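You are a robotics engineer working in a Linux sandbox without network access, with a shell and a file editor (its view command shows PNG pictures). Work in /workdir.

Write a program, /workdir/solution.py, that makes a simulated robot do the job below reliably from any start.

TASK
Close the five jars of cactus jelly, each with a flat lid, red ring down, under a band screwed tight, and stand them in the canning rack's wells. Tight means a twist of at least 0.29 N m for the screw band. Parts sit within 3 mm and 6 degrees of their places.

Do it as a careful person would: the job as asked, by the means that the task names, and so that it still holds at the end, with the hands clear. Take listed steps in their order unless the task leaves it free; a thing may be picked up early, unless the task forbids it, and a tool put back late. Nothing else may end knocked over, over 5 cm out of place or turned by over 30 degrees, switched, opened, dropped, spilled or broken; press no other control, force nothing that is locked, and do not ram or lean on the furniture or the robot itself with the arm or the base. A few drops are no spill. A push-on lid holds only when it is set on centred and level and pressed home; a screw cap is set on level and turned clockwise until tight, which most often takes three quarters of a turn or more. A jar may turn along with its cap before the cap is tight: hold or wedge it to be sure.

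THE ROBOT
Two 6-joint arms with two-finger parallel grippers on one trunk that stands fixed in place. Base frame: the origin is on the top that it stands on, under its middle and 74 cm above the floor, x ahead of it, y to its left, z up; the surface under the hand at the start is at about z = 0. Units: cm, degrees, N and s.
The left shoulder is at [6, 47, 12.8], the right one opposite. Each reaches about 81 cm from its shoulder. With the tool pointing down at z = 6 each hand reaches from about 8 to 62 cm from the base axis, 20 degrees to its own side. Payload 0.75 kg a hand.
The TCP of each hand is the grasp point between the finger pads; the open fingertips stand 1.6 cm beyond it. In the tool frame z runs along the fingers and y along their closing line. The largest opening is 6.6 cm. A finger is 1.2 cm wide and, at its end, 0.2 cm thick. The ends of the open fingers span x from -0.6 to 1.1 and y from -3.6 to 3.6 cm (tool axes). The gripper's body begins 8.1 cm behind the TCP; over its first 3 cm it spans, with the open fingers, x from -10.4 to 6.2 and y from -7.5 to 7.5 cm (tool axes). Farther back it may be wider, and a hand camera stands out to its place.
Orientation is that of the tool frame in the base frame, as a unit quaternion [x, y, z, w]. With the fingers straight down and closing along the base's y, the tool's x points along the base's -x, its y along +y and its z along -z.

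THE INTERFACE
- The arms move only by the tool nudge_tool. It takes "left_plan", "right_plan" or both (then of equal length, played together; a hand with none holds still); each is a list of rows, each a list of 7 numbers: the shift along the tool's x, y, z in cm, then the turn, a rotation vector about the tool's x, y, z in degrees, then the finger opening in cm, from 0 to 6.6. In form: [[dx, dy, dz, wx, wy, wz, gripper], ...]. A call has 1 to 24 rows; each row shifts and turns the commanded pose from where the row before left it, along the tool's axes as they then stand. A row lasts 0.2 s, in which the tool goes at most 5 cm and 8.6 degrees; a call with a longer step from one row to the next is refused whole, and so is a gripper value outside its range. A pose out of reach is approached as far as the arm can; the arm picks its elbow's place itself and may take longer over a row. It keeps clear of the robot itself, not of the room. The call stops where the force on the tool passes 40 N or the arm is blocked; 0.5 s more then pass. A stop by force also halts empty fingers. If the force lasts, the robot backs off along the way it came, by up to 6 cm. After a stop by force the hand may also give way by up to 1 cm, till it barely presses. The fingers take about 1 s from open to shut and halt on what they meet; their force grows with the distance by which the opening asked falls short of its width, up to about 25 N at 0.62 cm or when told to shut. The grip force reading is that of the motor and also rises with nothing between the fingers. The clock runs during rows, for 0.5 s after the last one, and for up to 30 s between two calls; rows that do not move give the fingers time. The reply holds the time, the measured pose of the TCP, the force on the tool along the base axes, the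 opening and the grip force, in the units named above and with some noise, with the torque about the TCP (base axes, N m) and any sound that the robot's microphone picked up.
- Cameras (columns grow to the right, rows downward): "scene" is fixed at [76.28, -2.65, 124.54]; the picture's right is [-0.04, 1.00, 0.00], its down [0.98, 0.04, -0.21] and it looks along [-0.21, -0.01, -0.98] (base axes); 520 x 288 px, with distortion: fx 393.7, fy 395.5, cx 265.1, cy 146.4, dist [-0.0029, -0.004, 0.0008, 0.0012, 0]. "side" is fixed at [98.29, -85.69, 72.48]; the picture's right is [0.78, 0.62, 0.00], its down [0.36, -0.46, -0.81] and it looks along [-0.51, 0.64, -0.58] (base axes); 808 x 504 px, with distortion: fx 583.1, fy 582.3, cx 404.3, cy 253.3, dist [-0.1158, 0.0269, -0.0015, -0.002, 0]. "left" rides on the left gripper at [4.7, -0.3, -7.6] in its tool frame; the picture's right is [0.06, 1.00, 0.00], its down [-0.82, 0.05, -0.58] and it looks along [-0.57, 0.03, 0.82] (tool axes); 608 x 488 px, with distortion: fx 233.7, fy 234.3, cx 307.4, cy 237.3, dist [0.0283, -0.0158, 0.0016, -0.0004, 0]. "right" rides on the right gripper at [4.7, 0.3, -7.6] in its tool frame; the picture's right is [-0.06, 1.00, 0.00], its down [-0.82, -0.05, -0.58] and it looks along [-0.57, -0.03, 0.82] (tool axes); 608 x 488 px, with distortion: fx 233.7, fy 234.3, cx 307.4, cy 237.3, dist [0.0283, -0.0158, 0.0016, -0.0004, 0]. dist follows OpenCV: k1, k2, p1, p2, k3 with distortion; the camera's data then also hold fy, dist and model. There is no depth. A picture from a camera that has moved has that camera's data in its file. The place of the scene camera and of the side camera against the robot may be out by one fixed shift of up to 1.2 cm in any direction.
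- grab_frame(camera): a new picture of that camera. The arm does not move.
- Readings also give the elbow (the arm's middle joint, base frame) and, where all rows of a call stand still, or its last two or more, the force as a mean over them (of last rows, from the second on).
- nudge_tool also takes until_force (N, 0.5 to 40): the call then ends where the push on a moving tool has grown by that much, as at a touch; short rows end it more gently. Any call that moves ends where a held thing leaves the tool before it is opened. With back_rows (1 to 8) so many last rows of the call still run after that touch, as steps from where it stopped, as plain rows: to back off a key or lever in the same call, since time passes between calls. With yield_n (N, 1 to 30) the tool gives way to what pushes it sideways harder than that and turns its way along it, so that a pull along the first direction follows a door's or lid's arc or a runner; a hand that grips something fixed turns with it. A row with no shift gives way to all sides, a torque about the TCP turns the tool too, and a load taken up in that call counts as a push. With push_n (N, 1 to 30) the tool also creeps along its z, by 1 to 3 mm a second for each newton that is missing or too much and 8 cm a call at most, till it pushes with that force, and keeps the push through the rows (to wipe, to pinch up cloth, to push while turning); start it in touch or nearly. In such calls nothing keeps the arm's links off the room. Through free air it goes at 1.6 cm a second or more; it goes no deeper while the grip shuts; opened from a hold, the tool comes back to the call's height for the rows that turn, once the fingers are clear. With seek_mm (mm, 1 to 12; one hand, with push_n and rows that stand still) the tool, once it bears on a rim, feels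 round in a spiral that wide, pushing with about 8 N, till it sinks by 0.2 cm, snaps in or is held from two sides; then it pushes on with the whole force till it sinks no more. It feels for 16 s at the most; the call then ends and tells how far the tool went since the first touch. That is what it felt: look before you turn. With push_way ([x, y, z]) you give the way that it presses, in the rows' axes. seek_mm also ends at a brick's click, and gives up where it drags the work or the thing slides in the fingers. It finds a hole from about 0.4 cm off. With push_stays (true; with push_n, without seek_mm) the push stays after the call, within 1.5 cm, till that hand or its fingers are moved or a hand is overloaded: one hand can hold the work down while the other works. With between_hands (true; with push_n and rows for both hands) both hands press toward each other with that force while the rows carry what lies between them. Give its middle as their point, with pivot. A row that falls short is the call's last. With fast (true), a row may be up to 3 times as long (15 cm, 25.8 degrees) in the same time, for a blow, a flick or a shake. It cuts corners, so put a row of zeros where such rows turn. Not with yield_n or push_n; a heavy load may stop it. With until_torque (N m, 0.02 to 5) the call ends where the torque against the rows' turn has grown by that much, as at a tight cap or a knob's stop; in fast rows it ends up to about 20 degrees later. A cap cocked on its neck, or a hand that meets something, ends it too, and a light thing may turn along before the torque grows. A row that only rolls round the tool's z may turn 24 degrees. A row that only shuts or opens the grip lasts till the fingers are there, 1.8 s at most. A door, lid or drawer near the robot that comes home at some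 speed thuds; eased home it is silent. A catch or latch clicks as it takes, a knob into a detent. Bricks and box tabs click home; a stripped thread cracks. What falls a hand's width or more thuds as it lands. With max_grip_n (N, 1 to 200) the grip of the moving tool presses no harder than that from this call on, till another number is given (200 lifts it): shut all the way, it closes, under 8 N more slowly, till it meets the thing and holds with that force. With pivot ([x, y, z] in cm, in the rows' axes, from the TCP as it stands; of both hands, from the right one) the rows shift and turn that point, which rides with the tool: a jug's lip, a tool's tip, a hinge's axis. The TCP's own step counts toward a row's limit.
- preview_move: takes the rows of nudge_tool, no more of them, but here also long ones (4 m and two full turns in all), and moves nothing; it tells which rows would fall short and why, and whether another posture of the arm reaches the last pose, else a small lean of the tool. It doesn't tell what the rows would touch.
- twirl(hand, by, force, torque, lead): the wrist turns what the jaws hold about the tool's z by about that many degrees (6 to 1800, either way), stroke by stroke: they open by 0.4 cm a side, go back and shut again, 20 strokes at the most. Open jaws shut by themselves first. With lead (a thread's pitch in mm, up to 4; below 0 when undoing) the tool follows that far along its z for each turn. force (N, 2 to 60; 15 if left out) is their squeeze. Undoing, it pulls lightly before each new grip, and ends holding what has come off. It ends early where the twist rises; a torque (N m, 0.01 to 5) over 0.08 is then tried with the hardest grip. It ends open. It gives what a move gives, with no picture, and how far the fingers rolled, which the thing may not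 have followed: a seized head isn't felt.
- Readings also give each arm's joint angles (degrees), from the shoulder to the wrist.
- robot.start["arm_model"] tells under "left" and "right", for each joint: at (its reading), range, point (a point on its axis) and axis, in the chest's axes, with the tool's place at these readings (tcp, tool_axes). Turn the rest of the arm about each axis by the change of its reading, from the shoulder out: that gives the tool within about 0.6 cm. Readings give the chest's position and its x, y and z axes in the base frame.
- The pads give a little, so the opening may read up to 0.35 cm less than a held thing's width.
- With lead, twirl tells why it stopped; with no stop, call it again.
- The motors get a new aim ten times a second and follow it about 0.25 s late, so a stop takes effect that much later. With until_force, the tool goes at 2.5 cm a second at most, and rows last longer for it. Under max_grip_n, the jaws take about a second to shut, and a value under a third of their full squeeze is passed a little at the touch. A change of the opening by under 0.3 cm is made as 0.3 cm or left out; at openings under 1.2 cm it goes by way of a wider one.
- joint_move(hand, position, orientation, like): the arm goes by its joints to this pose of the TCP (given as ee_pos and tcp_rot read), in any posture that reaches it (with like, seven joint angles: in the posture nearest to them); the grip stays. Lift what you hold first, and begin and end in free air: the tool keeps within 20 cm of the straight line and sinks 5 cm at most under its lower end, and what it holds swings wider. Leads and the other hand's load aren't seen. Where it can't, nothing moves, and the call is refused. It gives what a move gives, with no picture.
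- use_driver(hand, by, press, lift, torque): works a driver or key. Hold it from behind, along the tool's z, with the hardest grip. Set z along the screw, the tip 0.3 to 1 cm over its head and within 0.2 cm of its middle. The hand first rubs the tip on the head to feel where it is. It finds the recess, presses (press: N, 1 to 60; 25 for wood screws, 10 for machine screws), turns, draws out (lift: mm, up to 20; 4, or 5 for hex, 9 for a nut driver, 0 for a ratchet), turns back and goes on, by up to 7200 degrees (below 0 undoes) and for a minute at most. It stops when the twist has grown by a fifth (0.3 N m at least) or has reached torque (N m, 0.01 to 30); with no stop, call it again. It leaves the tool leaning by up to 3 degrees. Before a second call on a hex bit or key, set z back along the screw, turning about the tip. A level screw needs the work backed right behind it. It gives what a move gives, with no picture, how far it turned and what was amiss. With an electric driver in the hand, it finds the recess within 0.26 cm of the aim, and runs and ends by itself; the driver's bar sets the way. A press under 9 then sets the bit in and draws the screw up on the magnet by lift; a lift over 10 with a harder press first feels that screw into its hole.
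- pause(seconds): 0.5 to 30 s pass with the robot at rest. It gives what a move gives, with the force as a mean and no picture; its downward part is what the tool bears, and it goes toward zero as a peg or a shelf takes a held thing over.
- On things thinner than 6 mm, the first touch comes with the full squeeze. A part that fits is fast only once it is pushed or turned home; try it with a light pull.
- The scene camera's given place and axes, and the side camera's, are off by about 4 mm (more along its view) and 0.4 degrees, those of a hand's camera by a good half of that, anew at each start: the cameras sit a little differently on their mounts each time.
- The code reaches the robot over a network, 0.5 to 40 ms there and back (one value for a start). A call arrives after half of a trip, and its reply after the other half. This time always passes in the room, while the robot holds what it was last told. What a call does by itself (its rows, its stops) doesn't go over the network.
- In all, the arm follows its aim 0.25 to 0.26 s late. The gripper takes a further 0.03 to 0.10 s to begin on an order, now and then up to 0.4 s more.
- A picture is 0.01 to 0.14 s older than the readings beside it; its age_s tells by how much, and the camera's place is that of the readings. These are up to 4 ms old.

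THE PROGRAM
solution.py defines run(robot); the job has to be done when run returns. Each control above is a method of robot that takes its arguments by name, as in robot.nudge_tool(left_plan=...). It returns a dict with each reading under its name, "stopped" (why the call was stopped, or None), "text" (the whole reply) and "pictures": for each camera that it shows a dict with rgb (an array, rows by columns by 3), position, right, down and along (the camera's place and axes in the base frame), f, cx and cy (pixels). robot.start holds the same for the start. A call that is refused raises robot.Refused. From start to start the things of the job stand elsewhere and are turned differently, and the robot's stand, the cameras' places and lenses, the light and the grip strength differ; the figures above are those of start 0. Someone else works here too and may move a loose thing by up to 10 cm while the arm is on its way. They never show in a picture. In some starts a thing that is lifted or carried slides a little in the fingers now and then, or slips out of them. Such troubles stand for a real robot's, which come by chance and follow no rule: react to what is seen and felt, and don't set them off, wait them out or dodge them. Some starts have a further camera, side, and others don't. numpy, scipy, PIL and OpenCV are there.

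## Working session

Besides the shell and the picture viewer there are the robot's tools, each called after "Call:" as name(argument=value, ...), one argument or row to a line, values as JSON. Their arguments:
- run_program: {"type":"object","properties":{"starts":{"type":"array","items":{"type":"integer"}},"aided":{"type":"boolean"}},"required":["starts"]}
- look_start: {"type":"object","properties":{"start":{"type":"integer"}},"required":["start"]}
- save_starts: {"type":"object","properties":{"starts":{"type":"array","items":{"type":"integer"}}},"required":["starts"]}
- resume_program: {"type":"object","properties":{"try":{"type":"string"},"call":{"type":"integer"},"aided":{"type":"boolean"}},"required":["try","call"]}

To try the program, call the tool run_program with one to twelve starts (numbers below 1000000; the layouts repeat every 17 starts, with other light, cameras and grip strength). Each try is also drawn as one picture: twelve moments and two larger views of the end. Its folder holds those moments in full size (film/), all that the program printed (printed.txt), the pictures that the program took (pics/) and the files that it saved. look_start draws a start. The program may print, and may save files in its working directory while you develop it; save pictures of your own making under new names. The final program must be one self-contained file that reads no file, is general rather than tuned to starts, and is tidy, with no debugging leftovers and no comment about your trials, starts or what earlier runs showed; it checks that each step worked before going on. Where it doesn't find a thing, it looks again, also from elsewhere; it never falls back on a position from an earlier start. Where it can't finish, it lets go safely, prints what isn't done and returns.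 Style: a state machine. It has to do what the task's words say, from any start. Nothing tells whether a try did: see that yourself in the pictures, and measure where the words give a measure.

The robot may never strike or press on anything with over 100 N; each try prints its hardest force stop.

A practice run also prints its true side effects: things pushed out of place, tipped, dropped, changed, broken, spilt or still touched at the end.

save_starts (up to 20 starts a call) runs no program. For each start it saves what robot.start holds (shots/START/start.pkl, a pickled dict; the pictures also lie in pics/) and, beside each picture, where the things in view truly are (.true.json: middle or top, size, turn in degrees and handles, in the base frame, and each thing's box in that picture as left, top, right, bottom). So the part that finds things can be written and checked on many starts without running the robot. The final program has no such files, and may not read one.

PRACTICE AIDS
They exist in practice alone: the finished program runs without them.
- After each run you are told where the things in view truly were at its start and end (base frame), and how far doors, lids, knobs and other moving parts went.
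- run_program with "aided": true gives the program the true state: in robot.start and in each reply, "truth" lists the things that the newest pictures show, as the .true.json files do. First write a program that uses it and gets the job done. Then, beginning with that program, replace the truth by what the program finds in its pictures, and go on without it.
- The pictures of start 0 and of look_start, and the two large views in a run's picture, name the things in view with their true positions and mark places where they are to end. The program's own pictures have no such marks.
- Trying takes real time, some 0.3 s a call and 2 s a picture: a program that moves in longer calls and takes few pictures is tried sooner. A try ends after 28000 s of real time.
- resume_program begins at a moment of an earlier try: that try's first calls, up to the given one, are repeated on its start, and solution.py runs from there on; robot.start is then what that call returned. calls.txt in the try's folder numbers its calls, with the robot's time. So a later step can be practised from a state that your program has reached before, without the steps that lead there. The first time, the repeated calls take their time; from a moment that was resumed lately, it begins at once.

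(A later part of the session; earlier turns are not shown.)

```bash
cd /workdir && sed -n 400,800p src/f_job.py
```

```text
        way = {"jar": -2.5 * ahead, "lid": 1.5 * ahead}.get(kind, 1.5 * UP)
        arm.shift(way, step=0.5, learn=False)
        arm.shift(3.2 * UP - (kind == "jar") * 2.5 * ahead, step=0.9)

    def put_aside(self):
        self.room.learn(self.set_down(self.make_way_for(self.left), self.free_spot()))
        return self.next_step

    # ------------------------------------------------------------ the open jar

    def take_jar(self):
        arm = self.make_way_for(self.right)
        rooms = {pitch: min(self.room_to_deliver(arm, self.station, pitch), BERTH) for pitch in (40, 45, 35, 50, 55, 60)}
        pitches = sorted(rooms, key=lambda pitch: -rooms[pitch])[:3]

        def grips(jar):
            return [grip for pitch in pitches for grip in neck_grips(arm.facing(jar.centre) + self.change, pitch)]

        arm.open()
        jar = self.best_grip(arm, self.waiting_jars(), grips)[0]
        shot = arm.view(jar.centre, 18, 22, yaw=self.change)
        self.notice(shot, ("jar",))
        jar, grip = self.best_grip(arm, [self.examine(shot, self.room.at(jar))], grips)
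        arm.travel(PAD, jar.centre + grip.offset - 3 * grip.ahead + 3 * UP, grip.r)
        jar = self.examine(arm.look(), jar, 1.2)
        arm.put(PAD, jar.centre + grip.offset - 2 * grip.ahead, step=1.0, exact=0.08)
        arm.put(PAD, jar.centre + grip.offset, step=0.5)
        if arm.fingers(5.6) < 6.1:
            raise Trouble("the fingers have missed the jar's neck")
        self.room.forget(jar)
        arm.hold(Part("jar", jar.centre), JAR_WEIGHT)
        arm.shift(3 * UP, step=1.0)
        self.check_hold(arm)
        return partial(self.bring_jar, arm)

    def bring_jar(self, arm):
        closed = arm.held.kind == "closed jar"
        self.set_down(arm, self.station)
        self.work = self.room.learn(Work(self.station + JAR_HEIGHT * UP, closed))
        self.setbacks *= closed
        return self.inspect_station

    # ------------------------------------------------------------ closing it

    def inspect_station(self):
        """Sees how far the jar in work has got, and whether the last part sits right."""
        arm, jar = self.make_way_for(self.left), self.work
        if not arm.held:
            arm.open()
        top, shot = self.top_of_work(arm)
        off, rise = apart(top.centre, jar.centre), top.centre[2] - jar.centre[2]
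        if KINDS.index(top.kind) > KINDS.index(jar.top):
            self.setbacks = 0
        jar.top, held = top.kind, arm.held and arm.held.kind
        if top.kind == "jar":
            jar.centre = top.centre
            return {None: self.take_lid, "lid": self.set_lid}.get(held, self.put_aside)
        if top.kind == "lid":
            if off > 3 or rise < 0.3 and off < 0.8:
                jar.centre, off = at_height(top.centre, jar.centre[2]), 0.0
            if off < 0.3 and top.lean < 4:
                return {None: self.take_band, "band": self.set_band}.get(held, self.put_aside)
            return self.put_aside if held else partial(self.take_lid, top)
        if held:
            return self.put_aside
        bare = colour_shares(shot, top.centre, top.normal, [0.6, 1.4, 2.1])[0] > 0.3
        if not jar.strokes and (bare or top.lean > 6 or 0.8 < off < 3):
            return partial(self.take_band, top)
        jar.centre = at_height(top.centre, jar.centre[2])
        return self.inspect_closed_jar if jar.tight and rise < 0.75 else partial(self.tighten, top)

    def choose(self, kind, part, grips):
        """The given part, or else the loose one nearest to the station, and a grip on it."""
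        self.make_way_for(self.left).open()
        if part is None and not self.loose(kind):
            self.search(self.left)
        parts = [part] if part else sorted(self.loose(kind), key=lambda part: apart(part.centre, self.station))
        return self.best_grip(self.left, parts, grips, self.under(part))

    def under(self, part):
        """The jar that a part lies on, if any."""
        return [self.work] if part and self.work and apart(part.centre, self.work.centre) < 4 else []

    def recheck(self, part, reach=2.5):
        """Looks at a lid or band from where the hand is. One that lies on the jar is not a loose part."""
        shot = self.left.look()
        if self.under(part):
            found = locate_tilted(shot, locate(shot, part.kind, part.centre, part.normal, 1.2, 0.8, 8.0))
            return found if seen_well(found) else part
        return self.examine(shot, part, reach)

    def take_lid(self, lid=None):
        def grips(lid):
            """A lid that lies askew on the jar is best taken along the way that it has strayed."""
            normal, height = lid.normal if lid.lean > 4 else UP, max(lid.centre[2] - self.room.floor(lid.centre), 0.36)
            if self.under(lid):
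                strayed = wrap(2 * (bearing(self.work.centre - lid.centre) - arm.facing(lid.centre))) / 2
                yield from itertools.islice(lid_grips(arm.facing(lid.centre) + strayed, normal, 0.8), 4)
            yield from lid_grips(arm.facing(lid.centre) + self.change, normal, 0.36 if self.under(lid) else height)

        arm = self.left
        lid, grip = self.choose("lid", lid, grips)
        arm.travel(HEEL, lid.centre + 3.2 * UP, grip.r)
        lid = self.recheck(lid)
        grip = self.best_grip(arm, [lid], grips, self.under(lid))[1]
        at, beyond_it = lid.centre + grip.offset, 1.7 * unit(cross(grip.r[:, 1], lid.normal))
        arm.put(HEEL, at + beyond_it + 1.6 * UP, grip.r, step=1.0, exact=0.1)
        arm.put(HEEL, at + beyond_it, step=0.5, exact=0.1)
        arm.put(HEEL, at, step=0.4)
        log("at", arm.pose[0] + arm.pose[1] @ HEEL - at, arm.read("contact_force"))  # DEV
        if arm.fingers(5.6, force=LID_SQUEEZE) < 6.0:
            log("w", arm.width)  # DEV
            raise Trouble("the fingers have missed the lid")
        self.room.forget(lid)
        arm.hold(lid)
        arm.shift(3 * UP, step=1.0)
        self.check_hold(arm)
        return self.set_lid if self.work else self.next_step

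    def over_jar(self, kind):
        """Brings the held part over the jar, and measures both; the jar shows a top of this kind."""
        arm, top = self.left, self.work.centre
        r = self.carrying_attitude(arm, top)
        arm.travel(arm.held.centre, top + 4.0 * UP + (2.5 if kind == "jar" else 1.5) * cross(r[:, 1], UP), r, exact=0.2)
        found = locate(self.check_hold(arm), kind, top + (kind == "lid") * LID_RISE * UP, UP, 1.0, 0.4, 2.0)
        log("under it", found.centre - top, "q %.2f %.2f" % (found.quality, found.shown))  # DEV
        if found.quality < 0.4 or found.shown < 0.2:
            raise Trouble("the jar is not where it was")
        self.work.centre = at_height(found.centre, top[2])

    def lower_on_jar(self, height, above, beside=0.0):
        """Levels the held part a little above the jar, and lowers it till its top is this much higher than the rim."""
        arm, top = self.left, self.work.centre + beside + height * UP
        arm.put(arm.held.centre, top + above * UP, levelled(arm.aim[1], arm.held), step=0.8, exact=0.05)
        arm.put(arm.held.centre, top, step=0.3, exact=0.08)
        log("lowered", arm.carried.centre - top, arm.read("contact_force"))  # DEV

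    def set_lid(self):
        arm = self.left
        self.over_jar("jar")
        self.lower_on_jar(LID_RISE + 0.1, 1.4)
        self.leave(arm)
        return self.inspect_station

    def take_band(self, band=None, then=None):
        def grips(band):
            return band_grips(arm.facing(band.centre) + self.change, band.normal)

        arm = self.left
        band, grip = self.choose("band", band, grips)
        arm.travel(PAD, band.centre + 4.5 * UP + 0.5 * grip.ahead, grip.r)
        band = self.recheck(band)
        arm.opening = 2.6
        grip = self.best_grip(arm, [band], grips, self.under(band))[1]
        arm.travel(PAD, band.centre + grip.offset + 2 * band.normal, grip.r, (band, *self.under(band)), exact=0.12)
        arm.put(PAD, band.centre + grip.offset, step=0.6, exact=0.08)
        if not 0.4 < arm.fingers(0.0) < 1.3:
            log("w", arm.width)  # DEV
            raise Trouble("the fingers have missed the band's wall")
        self.room.forget(band)
        arm.hold(band)
        arm.shift(3 * UP, step=1.0)
        self.check_hold(arm)
        return then or (self.inspect_station if self.under(band) else self.set_band)

    def set_band(self):
        """A band whose wall catches on the lid swivels in the fingers; it is then tried again, nearer to that side."""
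        arm, beside = self.left, np.zeros(3)
        self.over_jar("lid")
        for _ in range(3):
            self.lower_on_jar(1.25, 0.85, beside)
            self.check_hold(arm)
            if arm.carried.lean < 3.5:
                break
            beside -= 0.15 * unit(at_height(arm.carried.normal, 0.0))
            arm.shift(1.2 * UP, step=0.5)
        else:
            raise Trouble("the band catches on the lid")
        self.leave(arm)
        return self.inspect_station

    def tighten(self, band):
        """One stroke of the wrist, with the fingertips pressed on the band's flange."""
        jar = self.work
        if jar.strokes > 7:
            raise Trouble("the band does not get tight")
        stroke = Stroke(self.left, band, self.free_twists)
        stroke.press()
        jar.strokes += 1
        jar.tight = stroke.turn(jar.strokes == 1, 28.0 if jar.strokes < 4 else 32.0)
        return self.inspect_station

    # ------------------------------------------------------------ standing it in the rack

    def take_closed_jar(self, well, arm, pitch):
        self.make_way_for(arm).open()
        self.check_rack(arm, well)
        jar = Part("closed jar", self.work.centre + (CLOSED_HEIGHT - JAR_HEIGHT) * UP)
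        grip = self.best_grip(arm, [jar], lambda jar: root_grips(arm.facing(jar.centre), pitch), (self.work, self.room.rack))[1]
        clear = max(grip.r[2] @ (ROOT - PAD), 0.0)
        for back, up, reach in ((6.0, 5.0, 2.0), (0.07 * (pitch - 30), 2.5, 0.8)):
            arm.travel(ROOT, jar.centre - back * grip.ahead + (clear + up) * UP, grip.r, [self.work], exact=0.15)
            band = locate(arm.look(), "band", jar.centre, UP, reach, 0.4 * reach, 2.0)
            log("closed", band.centre - jar.centre, "q %.2f %.2f" % (band.quality, band.shown))  # DEV
            if not seen_well(band):
                raise Trouble("the closed jar is not where it was")
            jar.centre = band.centre
        arm.put(ROOT, jar.centre + (clear + 0.3) * UP, step=0.7, exact=0.06)
        arm.put(ROOT, jar.centre + 0.3 * UP, step=0.35, exact=0.1)
        arm.put(ROOT, jar.centre + grip.offset, step=0.3)
        log("at", arm.pose[0] + arm.pose[1] @ ROOT - jar.centre - grip.offset, arm.read("contact_force"))  # DEV
        if not 5.9 < arm.fingers(5.0) < 6.5:
            log("w", arm.width)  # DEV
            raise Trouble("the fingers have missed the closed jar")
        self.room.forget(self.work)
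        self.work = None
        arm.hold(jar, JAR_WEIGHT)
        arm.held.centre -= EY * arm.held.centre[1]
        arm.shift(4.2 * UP, step=0.6)
        return partial(self.stow, arm, well, pitch)

    def check_rack(self, arm, well):
        """Measures the rack from where the hand will come to this well; if it has been moved, finds it again."""
        room, free = self.room, [k for k in range(WELLS) if k not in self.stowed]
        for distance, pitch, yaw in ((19, 35, 0), (22, 40, 15), (16, 45, -15)):
            shot = arm.view(wells_of(room.rack)[well], distance, pitch, yaw=yaw + self.change)
            for jar in (self.work, *self.stowed.values()):
                shot.hide(jar.outline(), 3)
            wells = wells_in(shot, room.rack, free)
            if well in wells or len(wells) > 2:
                break
        else:
            self.move_rack(find_rack(arm.view(at_height(room.rack.origin, WELL_HEIGHT), 30, 20), room.rack, 11.0))
            raise Trouble("the well is not where it was")
        before = wells_of(room.rack)[well]  # DEV
        self.move_rack(rack_through({k: ring.centre for k, ring in wells.items()},
                                    [ring.quality * (2 if k == well else 1) for k, ring in wells.items()], room.rack))
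        log("well", well, wells_of(room.rack)[well], "moved", wells_of(room.rack)[well] - before, well in wells and wells[well].centre - wells_of(room.rack)[well], {k: round(float(w.quality), 2) for k, w in wells.items()})  # DEV

    def move_rack(self, rack):
        self.room.rack = rack
        for well, jar in self.stowed.items():
            jar.centre = self.jar_in(well).centre

    def stow(self, arm, well, pitch):
        """The jar hides its ring from the camera, so the hand feels whether it goes in, and tries beside if not."""
        ring, foot = wells_of(self.room.rack)[well], arm.held.foot
        held, arm.held = arm.held, None
        grip = self.best_grip(arm, [self.jar_in(well)], lambda jar: root_grips(arm.facing(ring), pitch), [self.room.rack])[1]
        arm.held = held
        arm.travel(foot, ring + 2.0 * UP, levelled(grip.r, held))
        for ahead, aside in ((0.1, 0), (0.6, 0), (-0.35, 0), (0.1, 0.55), (0.1, -0.55), (1.1, 0)):
            beside = ahead * grip.ahead + aside * cross(UP, grip.ahead)
            arm.put(foot, ring + beside + 0.8 * UP, step=0.5, exact=0.07)
            arm.put(foot, ring + beside - 1.5 * UP, step=0.3, learn=False)
            log("probe", beside, "foot", arm.carried.foot - ring, "F", arm.read("contact_force"), arm.width)  # DEV
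            if arm.carried.foot[2] < ring[2] - 0.7:
                break
            arm.shift(2.3 * UP, step=0.5, learn=False)
        else:
            raise Trouble("the jar does not go into its ring")
        spot = at_height(arm.carried.foot, RACK_FLOOR)
        arm.put(foot, spot - 0.2 * UP, step=0.3, learn=False)
        log("down", arm.carried.foot - spot, "F", arm.read("contact_force"))  # DEV
        self.work = self.room.learn(Work(spot + JAR_HEIGHT * UP, closed=True))
        self.leave(arm)
        return self.inspect_closed_jar

    def inspect_closed_jar(self):
        """Sees where the closed jar stands. Once it is in its well, looks over the station for the next."""
        band = self.top_of_work(self.busy)[0]
        if band.lean > 6:
            raise Trouble("the closed jar stands askew")
        self.work.centre = band.centre - (CLOSED_HEIGHT - JAR_HEIGHT) * UP
        stands_in = next((well for well in range(WELLS) if apart(band.centre, self.jar_in(well).centre) < 1.0
                          and abs(band.centre[2] - self.jar_in(well).centre[2]) < 0.5), None)
        well, arm, pitch = self.next_move(Part("closed jar", band.centre), stands_in)
        if well != stands_in:
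            return partial(self.take_closed_jar, well, arm, pitch)
        self.stowed[well] = self.room.learn(self.jar_in(well))
        self.work, self.setbacks = None, 0
        if len(self.stowed) < WELLS:
            self.notice(self.busy.view(self.station, 26, 20), ("lid", "band"))
        return self.next_step

    # ------------------------------------------------------------ troubles, and the end

    def recover(self, trouble):
        print("Trouble:", trouble)
        self.troubles, self.setbacks = self.troubles + 1, self.setbacks + 1
        if HALT: return None  # DEV
        if self.troubles > MOST_TROUBLES + 3 or self.setbacks > MOST_SETBACKS + 3:
            for arm in self.arms:
                arm.release()
            return self.report
        return self.regroup

    def regroup(self):
        """Gets the hands clear, finds out what they still hold, and picks the job up from there."""
        for arm in self.arms:
            if arm.held and not arm.gripping:
                if arm.held.kind == "closed jar":
                    foot = arm.carried.foot
                    self.work = self.room.learn(Work(at_height(foot, self.room.floor(foot) + JAR_HEIGHT), closed=True))
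                arm.held, arm.load = None, 0.0
            arm.withdraw()
        given_up = self.troubles > MOST_TROUBLES or self.setbacks > MOST_SETBACKS
        for arm in self.arms:
            if arm.load:
                return partial(self.bring_jar, arm)
        if self.left.held and (given_up or self.setbacks > 3):
            return self.put_aside
        if given_up:
            return self.finish
        if self.station is None:
            return self.survey
        return self.inspect_closed_jar if self.work and self.work.tight else self.take_stock

    def take_stock(self):
        if self.work:
            self.work.top = self.top_of_work(self.make_way_for(self.left))[0].kind
        for arm in self.arms:
            self.search(arm)
        return self.next_step

    def finish(self):
        if self.left.held:
            self.put_aside()
        for arm in (self.busy, *self.arms):
            arm.park()
        return self.report

    def report(self):
        undone = WELLS - len(self.stowed)
        print(f"Not done: {undone} of the jars do not stand closed in the rack." if undone else "All jars stand closed in the rack.")


class Stroke:
    """Turns a band by friction: the open fingertips press on its flange while the wrist rolls."""

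    FIRST, LAST, LIGHT = -162.0, 160.0, 18.0

    def __init__(self, arm, band, free_twists):
        self.arm, self.centre, self.yaw, self.free_twists = arm, band.centre, arm.facing(band.centre), free_twists
        self.roll, self.force = self.FIRST, 0.0
        self.shift, self.tilt, self.miss = np.zeros((3, 3))

    def command(self, roll, force):
        arm, r = self.arm, to_matrix(self.tilt) @ attitude(self.yaw, 0.0, roll)
        near = arm.q + np.eye(6)[5] * (self.roll - roll) * np.sign(arm.model.axes[5, 2])
        q = arm.model.solve(self.centre + self.shift - r @ PRESS_POINT, r, near, PRESS_POINT)[0]
        return q + arm.lead(q, np.array([0, 1, 1, 0, 0, 0]) * min(force / 4, 1), force)

    def step(self, by, force):
        """Rolls on, then trims the pose by what is felt. Gives the twist against the roll."""
        arm, count = self.arm, max(2, int(abs(by) / 8) + 1)
        commands = [self.command(self.roll + by * k / count, self.force + (force - self.force) * k / count) for k in range(1, count + 1)]
        arm.send(commands + commands[-1:] * 3)
        self.roll, self.force = self.roll + by, force
        (p, r), torque = arm.pose, arm.read("ft_torque")
        self.miss = p + r @ PRESS_POINT - self.centre
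        self.tilt += 0.3 * r[:, 0] * (torque @ r[:, 0])
        self.shift = np.r_[self.shift[:2] - 0.3 * self.miss[:2], self.miss[2]]
        log("  roll %4d %2d" % (self.roll, force), "e", self.miss, "F", arm.read("contact_force"), "T", torque @ r, angles(self))  # DEV
        return -float(torque @ r[:, 2])

    def press(self):
        arm, r = self.arm, attitude(self.yaw, 0.0, self.FIRST)
        arm.travel(PRESS_POINT, self.centre + 3 * UP, r, exact=0.15)
        band = locate(arm.look(), "band", self.centre, UP, 1.0, 0.5, 3.0)
        log("band", band.centre - self.centre, band.quality)  # DEV
        if not seen_well(band):
            raise Trouble("the band is not where it was")
        self.centre = band.centre
        arm.fingers(PRESS_OPENING)
        arm.put(PRESS_POINT, self.centre + 0.6 * UP, step=0.8, exact=0.06)
        arm.put(PRESS_POINT, self.centre, step=0.2, learn=False)
        self.step(0, 8.0)
        self.step(0, self.LIGHT)

    def turn(self, first, force):
        """Tells whether the band is tight. Where it gets stiff, the hand goes on in short steps and presses harder."""
        stiff = []
        while self.roll < self.LAST and size(self.miss[:2]) < 0.65 and len(stiff) < 10:
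            twist = self.step(min(10 if stiff else 30, self.LAST - self.roll), force if stiff else self.LIGHT)
            if first and self.roll < self.FIRST + 130:
                self.free_twists.append(twist)
            else:
                twist -= np.median(self.free_twists or 0.12)
                stiff = [*stiff, twist] if twist > 0.12 else []
            if len(stiff) > 3 and np.median(stiff[-4:]) > TIGHT + 0.05:
                break
        self.step(0, 0.0)
        self.arm.put(PRESS_POINT, self.centre + 3 * UP, attitude(self.yaw, 0.0, self.roll), step=1.0)
        log("twists", np.array(stiff), np.median(self.free_twists or 0.12))  # DEV
        return len(stiff) > 3 and np.median(stiff[-4:]) > TIGHT


def run(robot):
    job = Job(robot)
    job.run(job.survey)
```

```bash
cd /workdir && cat src/b_vision.py
```

```text
# ---------------------------------------------------------------- pictures

GREY, RED, GOLD = range(3)
ALL, NEAR, FAR, WALL = 0, 1, -1, 2

# Radius and height of each kind of part.
BULK = {"lid": (3.36, 0.3), "band": (3.7, 1.65), "jar": (3.4, 9.6), "closed jar": (3.7, 10.02), "rack": (12.3, 3.85)}

# The edges of each part, from the middle of its top: radius, height, rounding (of a wall: its length),
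# the side of the part that shows it, channel, sign of the outward step.
EDGES = {
    "lid": [(3.36, -0.03, 0.0, ALL, GREY, 0), (2.86, 0.0, 0.0, ALL, GREY, 0), (2.57, -0.08, 0.0, ALL, GREY, 0),
            (1.22, -0.08, 0.0, ALL, GREY, 0), (0.97, -0.06, 0.0, ALL, GREY, 0)],
    "band": [(2.81, 0.0, 0.0, ALL, GREY, 0), (2.80, -0.05, 0.0, NEAR, GOLD, 1),
             (3.29, -0.17, 0.30, FAR, GOLD, -1), (3.53, -1.42, 0.10, NEAR, GOLD, -1)],
    "jar": [(2.82, 0.0, 0.0, NEAR, RED, -1), (2.83, -0.70, 0.0, FAR, RED, -1),
            (3.20, -0.54, 0.0, NEAR, GREY, 0), (3.20, 0.0, 0.0, FAR, GREY, 0)],
    "closed jar": [(3.55, -1.65, 0.0, NEAR, GOLD, 0), (3.29, -0.30, 0.30, NEAR, GOLD, 0), (3.55, -0.4, 1.0, WALL, GOLD, -1)],
    "well": [(3.75, 0.0, 0.18, ALL, GREY, 0), (3.75, 0.0, -0.18, ALL, GREY, 0)],
}
# The edges that a jar shows from the side, counted from its foot.
FLANK = [(3.41, 6.0, 5.0, WALL, GREY, 0), (3.1, 6.0, 5.0, WALL, GREY, 0), (3.1, 6.0, 5.0, WALL, RED, -1),
         (3.1, 0.75, 0.0, NEAR, GREY, 0), (3.1, 0.75, 0.0, NEAR, RED, -1), (2.7, 0.7, 0.7, NEAR, GREY, 0)]

# A finger in the tool frame, y counted outward from its pad.
TIP_Z, TIP_FRONT, TIP_BACK, TIP_THICK = 1.56, -0.09, 0.88, 0.21
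FRONT_EDGE, BACK_EDGE = np.array([-1.09, 0.30, -3.0]), np.array([0.30, 0.64, -1.5])
PAD, HEEL = np.array([0.4, 0.0, TIP_Z]), np.array([TIP_BACK, 0.0, TIP_Z])
ROOT = np.array([1.88, 0.0, -3.44])  # between the fingers' back edges, where these are as far apart as a band is wide


class Shot:
    """A picture and the pose of its camera."""

    def __init__(self, picture):
        self.image = np.asarray(picture["rgb"], np.float32)
        self.origin = np.array(picture["position"], float)
        u, _, v = np.linalg.svd(np.array([picture["right"], picture["down"], picture["along"]], float))
        self.axes = u @ v
        self.focal = np.array([picture["f"], picture.get("fy", picture["f"])], float)
        self.middle = np.array([picture["cx"], picture["cy"]], float)
        self.dist = np.array(picture.get("dist", [0.0] * 5), float)
        self.clear = np.zeros(self.image.shape[:2], np.uint8)
        self.clear[3:-3, 3:-3] = 1
        self.slope_cache = {}

    def move(self, shift, rotation):
        self.origin = rotation @ self.origin + shift
        self.axes = self.axes @ rotation.T

    def project(self, points):
        q = (np.asarray(points, float) - self.origin) @ self.axes.T
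        depth = np.maximum(q[..., 2], 0.05)
        x, y = q[..., 0] / depth, q[..., 1] / depth
        r = np.minimum(x * x + y * y, 3.0)
        k1, k2, p1, p2, k3 = self.dist
        gain = 1 + r * (k1 + r * (k2 + r * k3))
        bent = [x * gain + 2 * p1 * x * y + p2 * (r + 2 * x * x), y * gain + p1 * (r + 2 * y * y) + 2 * p2 * x * y]
        return np.stack(bent, -1) * self.focal + self.middle

    def ray(self, pixels):
        lens = np.array([[self.focal[0], 0, self.middle[0]], [0, self.focal[1], self.middle[1]], [0, 0, 1]])
        q = cv2.undistortPoints(np.asarray(pixels, float).reshape(-1, 1, 2), lens, self.dist).reshape(-1, 2)
        return unit(np.c_[q, np.ones(len(q))] @ self.axes)

    def depth(self, point):
        return float((point - self.origin) @ self.axes[2])

    @staticmethod
    def pick(layer, pixels, mode=cv2.INTER_LINEAR):
        grid = np.asarray(pixels, np.float32)
        grid = grid if grid.ndim == 3 else grid.reshape(-1, 1, 2)
        return cv2.remap(layer, grid, None, mode).reshape(np.shape(pixels)[:-1] + layer.shape[2:])

    def shows(self, pixels):
        return self.pick(self.clear, pixels, cv2.INTER_NEAREST) > 0

    def colours(self, points):
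        pixels = self.project(points)
        return self.pick(self.image, pixels)[self.shows(pixels)]

    def slopes(self, channel, blur):
        """The channel's gradient, along columns and along rows."""
        if (channel, blur) not in self.slope_cache:
            image = cv2.GaussianBlur(self.image, (0, 0), blur)
            r, g, b = np.moveaxis(image, 2, 0)
            if channel == GREY:
                layer = np.dstack([90 * np.log((r + g + b) / 3 + 50), 260 * (r - b) / (r + b + 60)])
            elif channel == RED:
                layer = 150 * (r - g) / (r + g + 30)
            else:
                layer = 200 * ((r + g) / 2 - b) / ((r + g) / 2 + b + 40)
            gain = max(1.0, blur) / 8
            self.slope_cache[channel, blur] = [cv2.Sobel(layer, -1, i, 1 - i) * gain for i in (1, 0)]
        return self.slope_cache[channel, blur]

    def edge_strength(self, pixels, outward, channel, sign, blur):
        """How sharply the channel steps across an edge at these pixels (points by samples)."""
        gx, gy = (self.pick(layer, pixels) for layer in self.slopes(channel, blur))
        nx, ny = outward[:, None, 0].astype(np.float32), outward[:, None, 1].astype(np.float32)
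        if channel == GREY:
            nx, ny = nx[..., None], ny[..., None]
        across, along = gx * nx + gy * ny, gx * ny - gy * nx
        if channel == GREY:
            return np.linalg.norm(across, axis=-1) - 0.7 * np.linalg.norm(along, axis=-1)
        return (sign * across if sign else np.abs(across)) - 0.7 * np.abs(along)

    def hide(self, points, margin=0):
        """Marks the outline of these points as not to be read."""
        hull = cv2.convexHull(np.clip(self.project(points), -4000, 4000).astype(np.int32))
        cv2.fillConvexPoly(self.clear, hull, 0)
        if margin:
            cv2.polylines(self.clear, [hull], True, 0, 2 * margin)

    def hide_fingers(self, position, axes, opening):
        front, back = np.array([TIP_FRONT, 0, TIP_Z]), np.array([TIP_BACK, 0, TIP_Z])
        outer = back + [0, TIP_THICK, 0]
        blade = [front, back, outer, front + 2.4 * FRONT_EDGE, outer + 3.2 * BACK_EDGE, [-2.0, 3.0, -5.6]]
        root = list(itertools.product((-2.0, 2.35), (0.75, 4.4), (-3.3, -6.5)))
        for part, side in itertools.product((blade, root), (1, -1)):
            self.hide(position + ((np.array(part) + [0, opening / 2, 0]) * [1, side, 1]) @ axes.T, 4)
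        palm = np.array(list(itertools.product((-8.0, -1.5), (-6.0, 6.0), (-6.3, -7.5))))
        self.hide(position + palm @ axes.T)


def best_along(strength, steps):
    """For each row of samples, where its peak lies, and how high it is."""
    rows = np.arange(len(strength))
    i = np.clip(strength.argmax(1), 1, len(steps) - 2)
    before, peak, after = strength[rows, i - 1], strength[rows, i], strength[rows, i + 1]
    bend = np.minimum(before - 2 * peak + after, -1e-6)
    where = steps[i] + np.clip(0.5 * (before - after) / bend, -1, 1) * (steps[1] - steps[0])
    return where, np.where((peak >= before) & (peak >= after), peak, 0.0)


def finger_edges(opening):
    """Points on the fingers' outline as the hand camera sees it, and the way it runs there."""
    front, back = np.array([TIP_FRONT, opening / 2, TIP_Z]), np.array([TIP_BACK, opening / 2, TIP_Z])
    long, short = np.linspace(0.12, 1, 10)[:, None], np.linspace(0.2, 0.8, 6)[:, None]
    points = np.vstack([back + [0, TIP_THICK, 0] + long * BACK_EDGE, back + short * (front - back),
                        front + long * FRONT_EDGE])
    ways = np.vstack([0 * long + BACK_EDGE, 0 * short + back - front, 0 * long - FRONT_EDGE])
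    return np.vstack([points, points * [1, -1, 1]]), np.vstack([ways, ways * [-1, 1, -1]])


def camera_error(shot, opening, guess):
    """How far a hand camera truly sits from its given place, told by the fingers. The shot is in tool axes."""
    points, ways = finger_edges(opening)
    light = cv2.GaussianBlur(np.log(shot.image.mean(2) + 30), (0, 0), 0.7)
    shift = np.array(guess, float)
    for span in (14, 9, 5, 3, 2):
        pixels = shot.project(points - shift)
        along = unit(shot.project(points - shift + 0.01 * ways) - pixels)
        outward = np.c_[along[:, 1], -along[:, 0]]
        steps = np.arange(-span, span + 0.1, 0.5)
        line = pixels[:, None] + steps[:, None] * outward[:, None]
        rise = shot.pick(light, line + 0.5 * outward[:, None]) - shot.pick(light, line - 0.5 * outward[:, None])
        where, height = best_along(np.sign(rise.sum()) * rise, steps)
        found, good = pixels + where[:, None] * outward, height > 0.05

        def misfit(x):
            return np.r_[np.sum((shot.project(points - x) - found) * outward, 1)[good], x]

        shift = least_squares(misfit, shift, loss="cauchy", f_scale=span / 4).x
    return shift, float(np.sum(np.abs(misfit(shift)[:-3]) < 0.8) / len(points))


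class Part:
    """A round part: the middle of its top, its axis, and how well it fitted the picture that it was seen in."""

    def __init__(self, kind, centre, normal=UP, quality=0.0, shown=0.0):
        self.kind, self.centre, self.normal = kind, np.array(centre, float), np.array(normal, float)
        self.quality, self.shown = quality, shown

    @property
    def lean(self):
        return angle_between(self.normal, UP)

    @property
    def foot(self):
        return self.centre - BULK[self.kind][1] * self.normal

    def moved(self, shift, rotation):
        return Part(self.kind, rotation @ self.centre + shift, rotation @ self.normal, self.quality, self.shown)

    def outline(self):
        radius, height = BULK[self.kind]
        levels = np.linspace(self.centre, self.foot, int(height / 3) + 2)
        return (levels[:, None] + radius * spokes(self.normal, 16)).reshape(-1, 3)

    def distance(self, points):
        radius, height = BULK[self.kind]
        along = (points - self.centre) @ self.normal
        out = np.linalg.norm(points - self.centre - along[:, None] * self.normal, axis=1) - radius
        return beyond(np.c_[out, np.abs(along + height / 2) - height / 2])


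def beyond(excess):
    """The distance from a solid, given how far points lie beyond each pair of its faces."""
    return np.linalg.norm(np.maximum(excess, 0), axis=1) + np.minimum(excess.max(1), 0)


def edges_of(kind, from_side=False):
    flank = FLANK if kind == "closed jar" or kind == "jar" and from_side else []
    return EDGES[kind] + [(radius, height - BULK[kind][1], *rest) for radius, height, *rest in flank]


def edge_points(shot, edge, centre, normal, count):
    radius, height, rounding, side = edge[:4]
    if side == WALL:
        toward = cross(cross(normal, shot.origin - centre), normal)
        angle = np.degrees(np.arccos(min(radius / size(toward), 1)))
        out = np.repeat([turn(normal, sign * angle) @ unit(toward) for sign in (1, -1)], int(count * rounding / 20) + 3, 0)
        heights = np.tile(np.linspace(height, height - rounding, len(out) // 2), 2)[:, None]
        along = np.sign(cross(out, toward) @ normal)[:, None] * normal
        return centre + heights * normal + radius * out, along, np.full(len(out), angle > 30)
    out = spokes(normal, count)
    along = cross(normal, out)
    points = centre + height * normal + radius * out
    sight = unit(shot.origin - points)
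    if rounding:
        points = points + rounding * unit(cross(along, sight)) * np.sign(sight @ normal)[:, None]
    facing = np.sum(out * sight, 1)
    return points, along, np.ones(count, bool) if side == ALL else side * facing > 0


def edge_pixels(shot, edge, centre, normal, count):
    points, along, facing = edge_points(shot, edge, centre, normal, count)
    pixels = shot.project(points)
    way = unit(shot.project(points + 0.01 * along) - pixels)
    outward = np.c_[way[:, 1], -way[:, 0]]
    return points, pixels, outward * np.sign(np.sum(outward * (pixels - pixels.mean(0)))), facing


def agreement(shot, edges, drawn, place, blur):
    """How well drawn edges agree with the picture in each of many trials; place gives their pixels in these."""
    total, count, whole = 0.0, 0.0, 0
    for edge, (points, pixels, outward, facing) in zip(edges, drawn):
        if facing.any():
            at = place(points[facing, None], pixels[facing, None]).astype(np.float32)
            strength, shown = np.maximum(shot.edge_strength(at, outward[facing], *edge[4:], blur), 0), shot.shows(at)
            total, count, whole = total + np.sum(shown * strength / (strength + 4), 0), count + shown.sum(0), whole + facing.sum()
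    return np.atleast_1d(total / (count + 0.25 * whole + 1e-6))


def slide_search(shot, edges, centre, normal, reach, deep):
    """Slides the part's edges over the picture, by up to reach cm across and deep cm in depth."""
    depth = shot.depth(centre)
    span = max(2.0, reach * shot.focal[0] / depth)
    step = max(1.0, span / 14)
    blur = 0.8 if step < 1.3 else 1.4 if step < 2.4 else 2.2
    grid = np.arange(-span, span + 0.01, step)
    shifts = np.array([s for s in itertools.product(grid, grid) if np.hypot(*s) <= span + 0.01])
    growth = max(edge[0] for edge in edges) * shot.focal[0] / depth * deep / depth
    pivot, best = shot.project(centre), (-1.0, None, None)
    drawn = [edge_pixels(shot, edge, centre, normal, int(14 * edge[0]) + 4) for edge in edges]
    for scale in 1 + np.linspace(-1, 1, 2 * int(np.ceil(growth / step)) + 1) * deep / depth:
        score = agreement(shot, edges, drawn, lambda _, pixels: pivot + (pixels - pivot) * scale + shifts, blur)
        if score.max() > best[0]:
            best = (score.max(), shifts[score.argmax()], scale)
    ray = shot.ray(pivot + best[1])[0]
    return shot.origin + ray * depth / best[2] / (ray @ shot.axes[2])


def locate_held(shot, held, slide, swivel):
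    """Fits a part that is held, given in tool axes. Between the fingers it can only slide (cm) and swivel (degrees)."""
    (p, r), edges = shot.tool, edges_of(held.kind, True)
    if held.kind != "band":
        held = held.moved(-EY * (held.centre + held.normal * ((PAD - held.centre) @ held.normal))[1], np.eye(3))
    sideways = unit(cross(EY, held.normal))
    for axis, span, far in ((EY, swivel, slide), (sideways, swivel / 3, 0.45), (EY, swivel / 2, slide / 2), (sideways, 4, 0.15)):
        slides, trials = box((-far, far), (0, 0), (-far, far), 0.15), []
        for angle in 2.0 * np.arange(-(span // 2), span // 2 + 1):
            part = held.moved(PAD - turn(axis, angle) @ PAD, turn(axis, angle))
            drawn = [edge_pixels(shot, edge, p + r @ part.centre, r @ part.normal, int(10 * edge[0]) + 4) for edge in edges]
            score = agreement(shot, edges, drawn, lambda points, _: shot.project(points + slides @ r.T), 2.2)
            score = score - 0.02 * np.linalg.norm(slides, axis=1) - 0.001 * abs(angle)
            trials.append((score.max(), part.moved(slides[score.argmax()], np.eye(3))))
        held = max(trials, key=lambda trial: trial[0])[1]
    return locate(shot, held.kind, p + r @ held.centre, r @ held.normal, 0.0, 0.1, 2.0, True).moved(-r.T @ p, r.T)


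def find_edges(shot, edges, centre, normal, span):
    """Points of the part's edges in view: place, outward way in the picture, the real edge's offset, its strength."""
    steps, found, whole = np.arange(-span - 0.5, span + 0.6, 0.5), [], 0
    for edge in edges:
        points, pixels, outward, facing = edge_pixels(shot, edge, centre, normal, int(26 * edge[0]) + 4)
        strength = shot.edge_strength(pixels[:, None] + steps[:, None] * outward[:, None], outward, *edge[4:], 0.8)
        found.append(np.column_stack([points, outward, *best_along(strength, steps)])[facing & shot.shows(pixels)])
        whole += facing.sum()
    shot.edge_ids = np.concatenate([[i] * len(f) for i, f in enumerate(found)])  # DEV
    found = np.vstack(found)
    return found[:, :3], found[:, 3:5], found[:, 5], found[:, 6], len(found) / max(whole, 1)


def locate(shot, kind, centre, normal=UP, reach=1.0, deep=0.5, lean=3.0, from_side=False):
    """Fits a part near a guess; reach, deep (cm) and lean (degrees) tell how far off the guess may be."""
    edges, centre, normal = edges_of(kind, from_side), np.array(centre, float), unit(np.array(normal, float))
    if shot.depth(centre) < 4:
        return Part(kind, centre, normal)
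    guess, sight, tips, slack = centre, unit(centre - shot.origin), spokes(normal, 4)[:2], max(deep, 0.05)
    while reach > 0.12:
        centre = slide_search(shot, edges, centre, normal, reach, deep)
        reach, deep = reach / 4, deep / 2
    prior = np.vstack([np.r_[0.4 * sight / slack, 0, 0], np.eye(5)[3:] * 1.5 / lean, np.eye(5)[:3] * 0.3])
    for span in (2.5, 2.5, 2.0, 1.5, 1.5):
        points, outward, offset, strength, shown = find_edges(shot, edges, centre, normal, span)
        if np.sum(strength > 1.2) < 15:
            return Part(kind, centre, normal, 0.0, shown)
        pixels = shot.project(points)
        moves = np.sum((shot.project(points + 0.01 * np.eye(3)[:, None]) - pixels) * outward, 2).T / 0.01
        arms = (points - centre) * RADIAN
        rows = np.c_[moves, (arms @ normal)[:, None] * (moves @ tips.T) - (arms @ tips.T) * (moves @ normal)[:, None]]
        drift = np.r_[prior[:3] @ np.r_[guess - centre, -(tips @ normal) / RADIAN], 0, 0, 0]
        sure, x = np.where(strength > 1.2, np.abs(strength) / (np.abs(strength) + 3), 0), np.zeros(5)
        for scale in np.array([4, 2, 1, 1, 1]) * span / 4:
            weighted = rows.T * sure / (1 + ((rows @ x - offset) / scale) ** 2)
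            x = np.linalg.solve(weighted @ rows + prior.T @ prior, weighted @ offset + prior.T @ drift)
        centre, normal = centre + x[:3], unit(normal + RADIAN * x[3:] @ tips)
    return Part(kind, centre, normal, np.mean((sure > 0) & (np.abs(rows @ x - offset) < 0.7)), shown)


def locate_tilted(shot, part):
    """A part that has fitted poorly may lie at a slant."""
    if part.quality > 0.58:
        return part
    slants = [turn(axis, 15) @ part.normal for axis in spokes(part.normal, 6)]
    fits = [locate(shot, part.kind, part.centre, normal, 0.8, 1.2, 12.0) for normal in slants]
    return max([part, *fits], key=lambda fit: fit.quality * min(fit.shown + 0.4, 1) + 0.05 * (fit is part))


def draw(shot, kind, seen, canvas, zoom=1, corner=(0, 0), colour=(0, 255, 0)):  # DEV
    for edge in edges_of(kind, True):  # DEV
        _, pixels, _, facing = edge_pixels(shot, edge, seen.centre, seen.normal, 40)  # DEV
        for p in ((pixels - corner + 0.5) * zoom - 0.5)[facing & shot.shows(pixels)]:  # DEV
            cv2.circle(canvas, (int(p[0] * 16), int(p[1] * 16)), 12, colour, -1, 8, 4)  # DEV


def ground_plan(shot, height, reach, scale=5):
    """The picture laid out on a level plane round the camera's foot: the plane's points and their pixels."""
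    steps = np.arange(-reach, reach, 1 / scale)
    x, y = np.meshgrid(steps + shot.origin[0], steps + shot.origin[1], indexing="ij")
    points = np.dstack([x, y, np.full_like(x, height)])
    pixels = shot.project(points)
    pixels[unit(points - shot.origin) @ shot.axes[2] < 0.52] = -10
    return points, pixels


def round_things(shot, height, reach, most=14):
    """Where rings about as wide as a jar's mouth show, if they lie at this height."""
    points, pixels = ground_plan(shot, height, reach)
    shown = cv2.erode(shot.shows(pixels).astype(np.float32), np.ones((3, 3)))
    r, g, b = np.moveaxis(cv2.GaussianBlur(shot.pick(shot.image, pixels), (0, 0), 0.7), 2, 0)
    tensor = 0
    for layer in (90 * np.log((r + g + b) / 3 + 50), 260 * (r - b) / (r + b + 60), 150 * (r - g) / (r + g + 30)):
        tensor = tensor + (cv2.Sobel(layer, -1, 1, 0) + 1j * cv2.Sobel(layer, -1, 0, 1)) ** 2 / 64
    tensor = shown * tensor / (np.abs(tensor) + 9)
    steps = np.arange(-22, 23) / 5
    offset = steps + 1j * steps[:, None]
    ring = np.exp(-((np.abs(offset) - 3.1) / 0.6) ** 2).astype(np.float32)
    radial = (ring * np.exp(2j * np.angle(offset))).astype(np.complex64)
    score = sum(cv2.filter2D(np.ascontiguousarray(part(tensor), np.float32), -1, part(radial).copy()) for part in (np.real, np.imag))
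    score = score / (0.7 * cv2.filter2D(shown, -1, ring) + 0.3 * ring.sum())
    peaks = (score == cv2.dilate(score, np.ones((21, 21)))) & (score > 0.2)
    order = np.argsort(-score[peaks])[:most]
    return points[peaks][order], score[peaks][order]


def colour_shares(shot, centre, normal, radii):
    """The shares of red, gold and grey on circles round a point."""
    colours = shot.colours(centre + np.multiply.outer(radii, spokes(normal, 36)).reshape(-1, 3))
    if len(colours) < 10:
        return 0.0, 0.0, 0.0
    r, g, b = colours.T + 4
    red = (g < 0.55 * r) & (b > 0.75 * g)
    gold = (b < 0.56 * g) & (g > 0.6 * r)
    grey = np.minimum(b, g) > 0.72 * r
    return red.mean(), gold.mean(), grey.mean()
```

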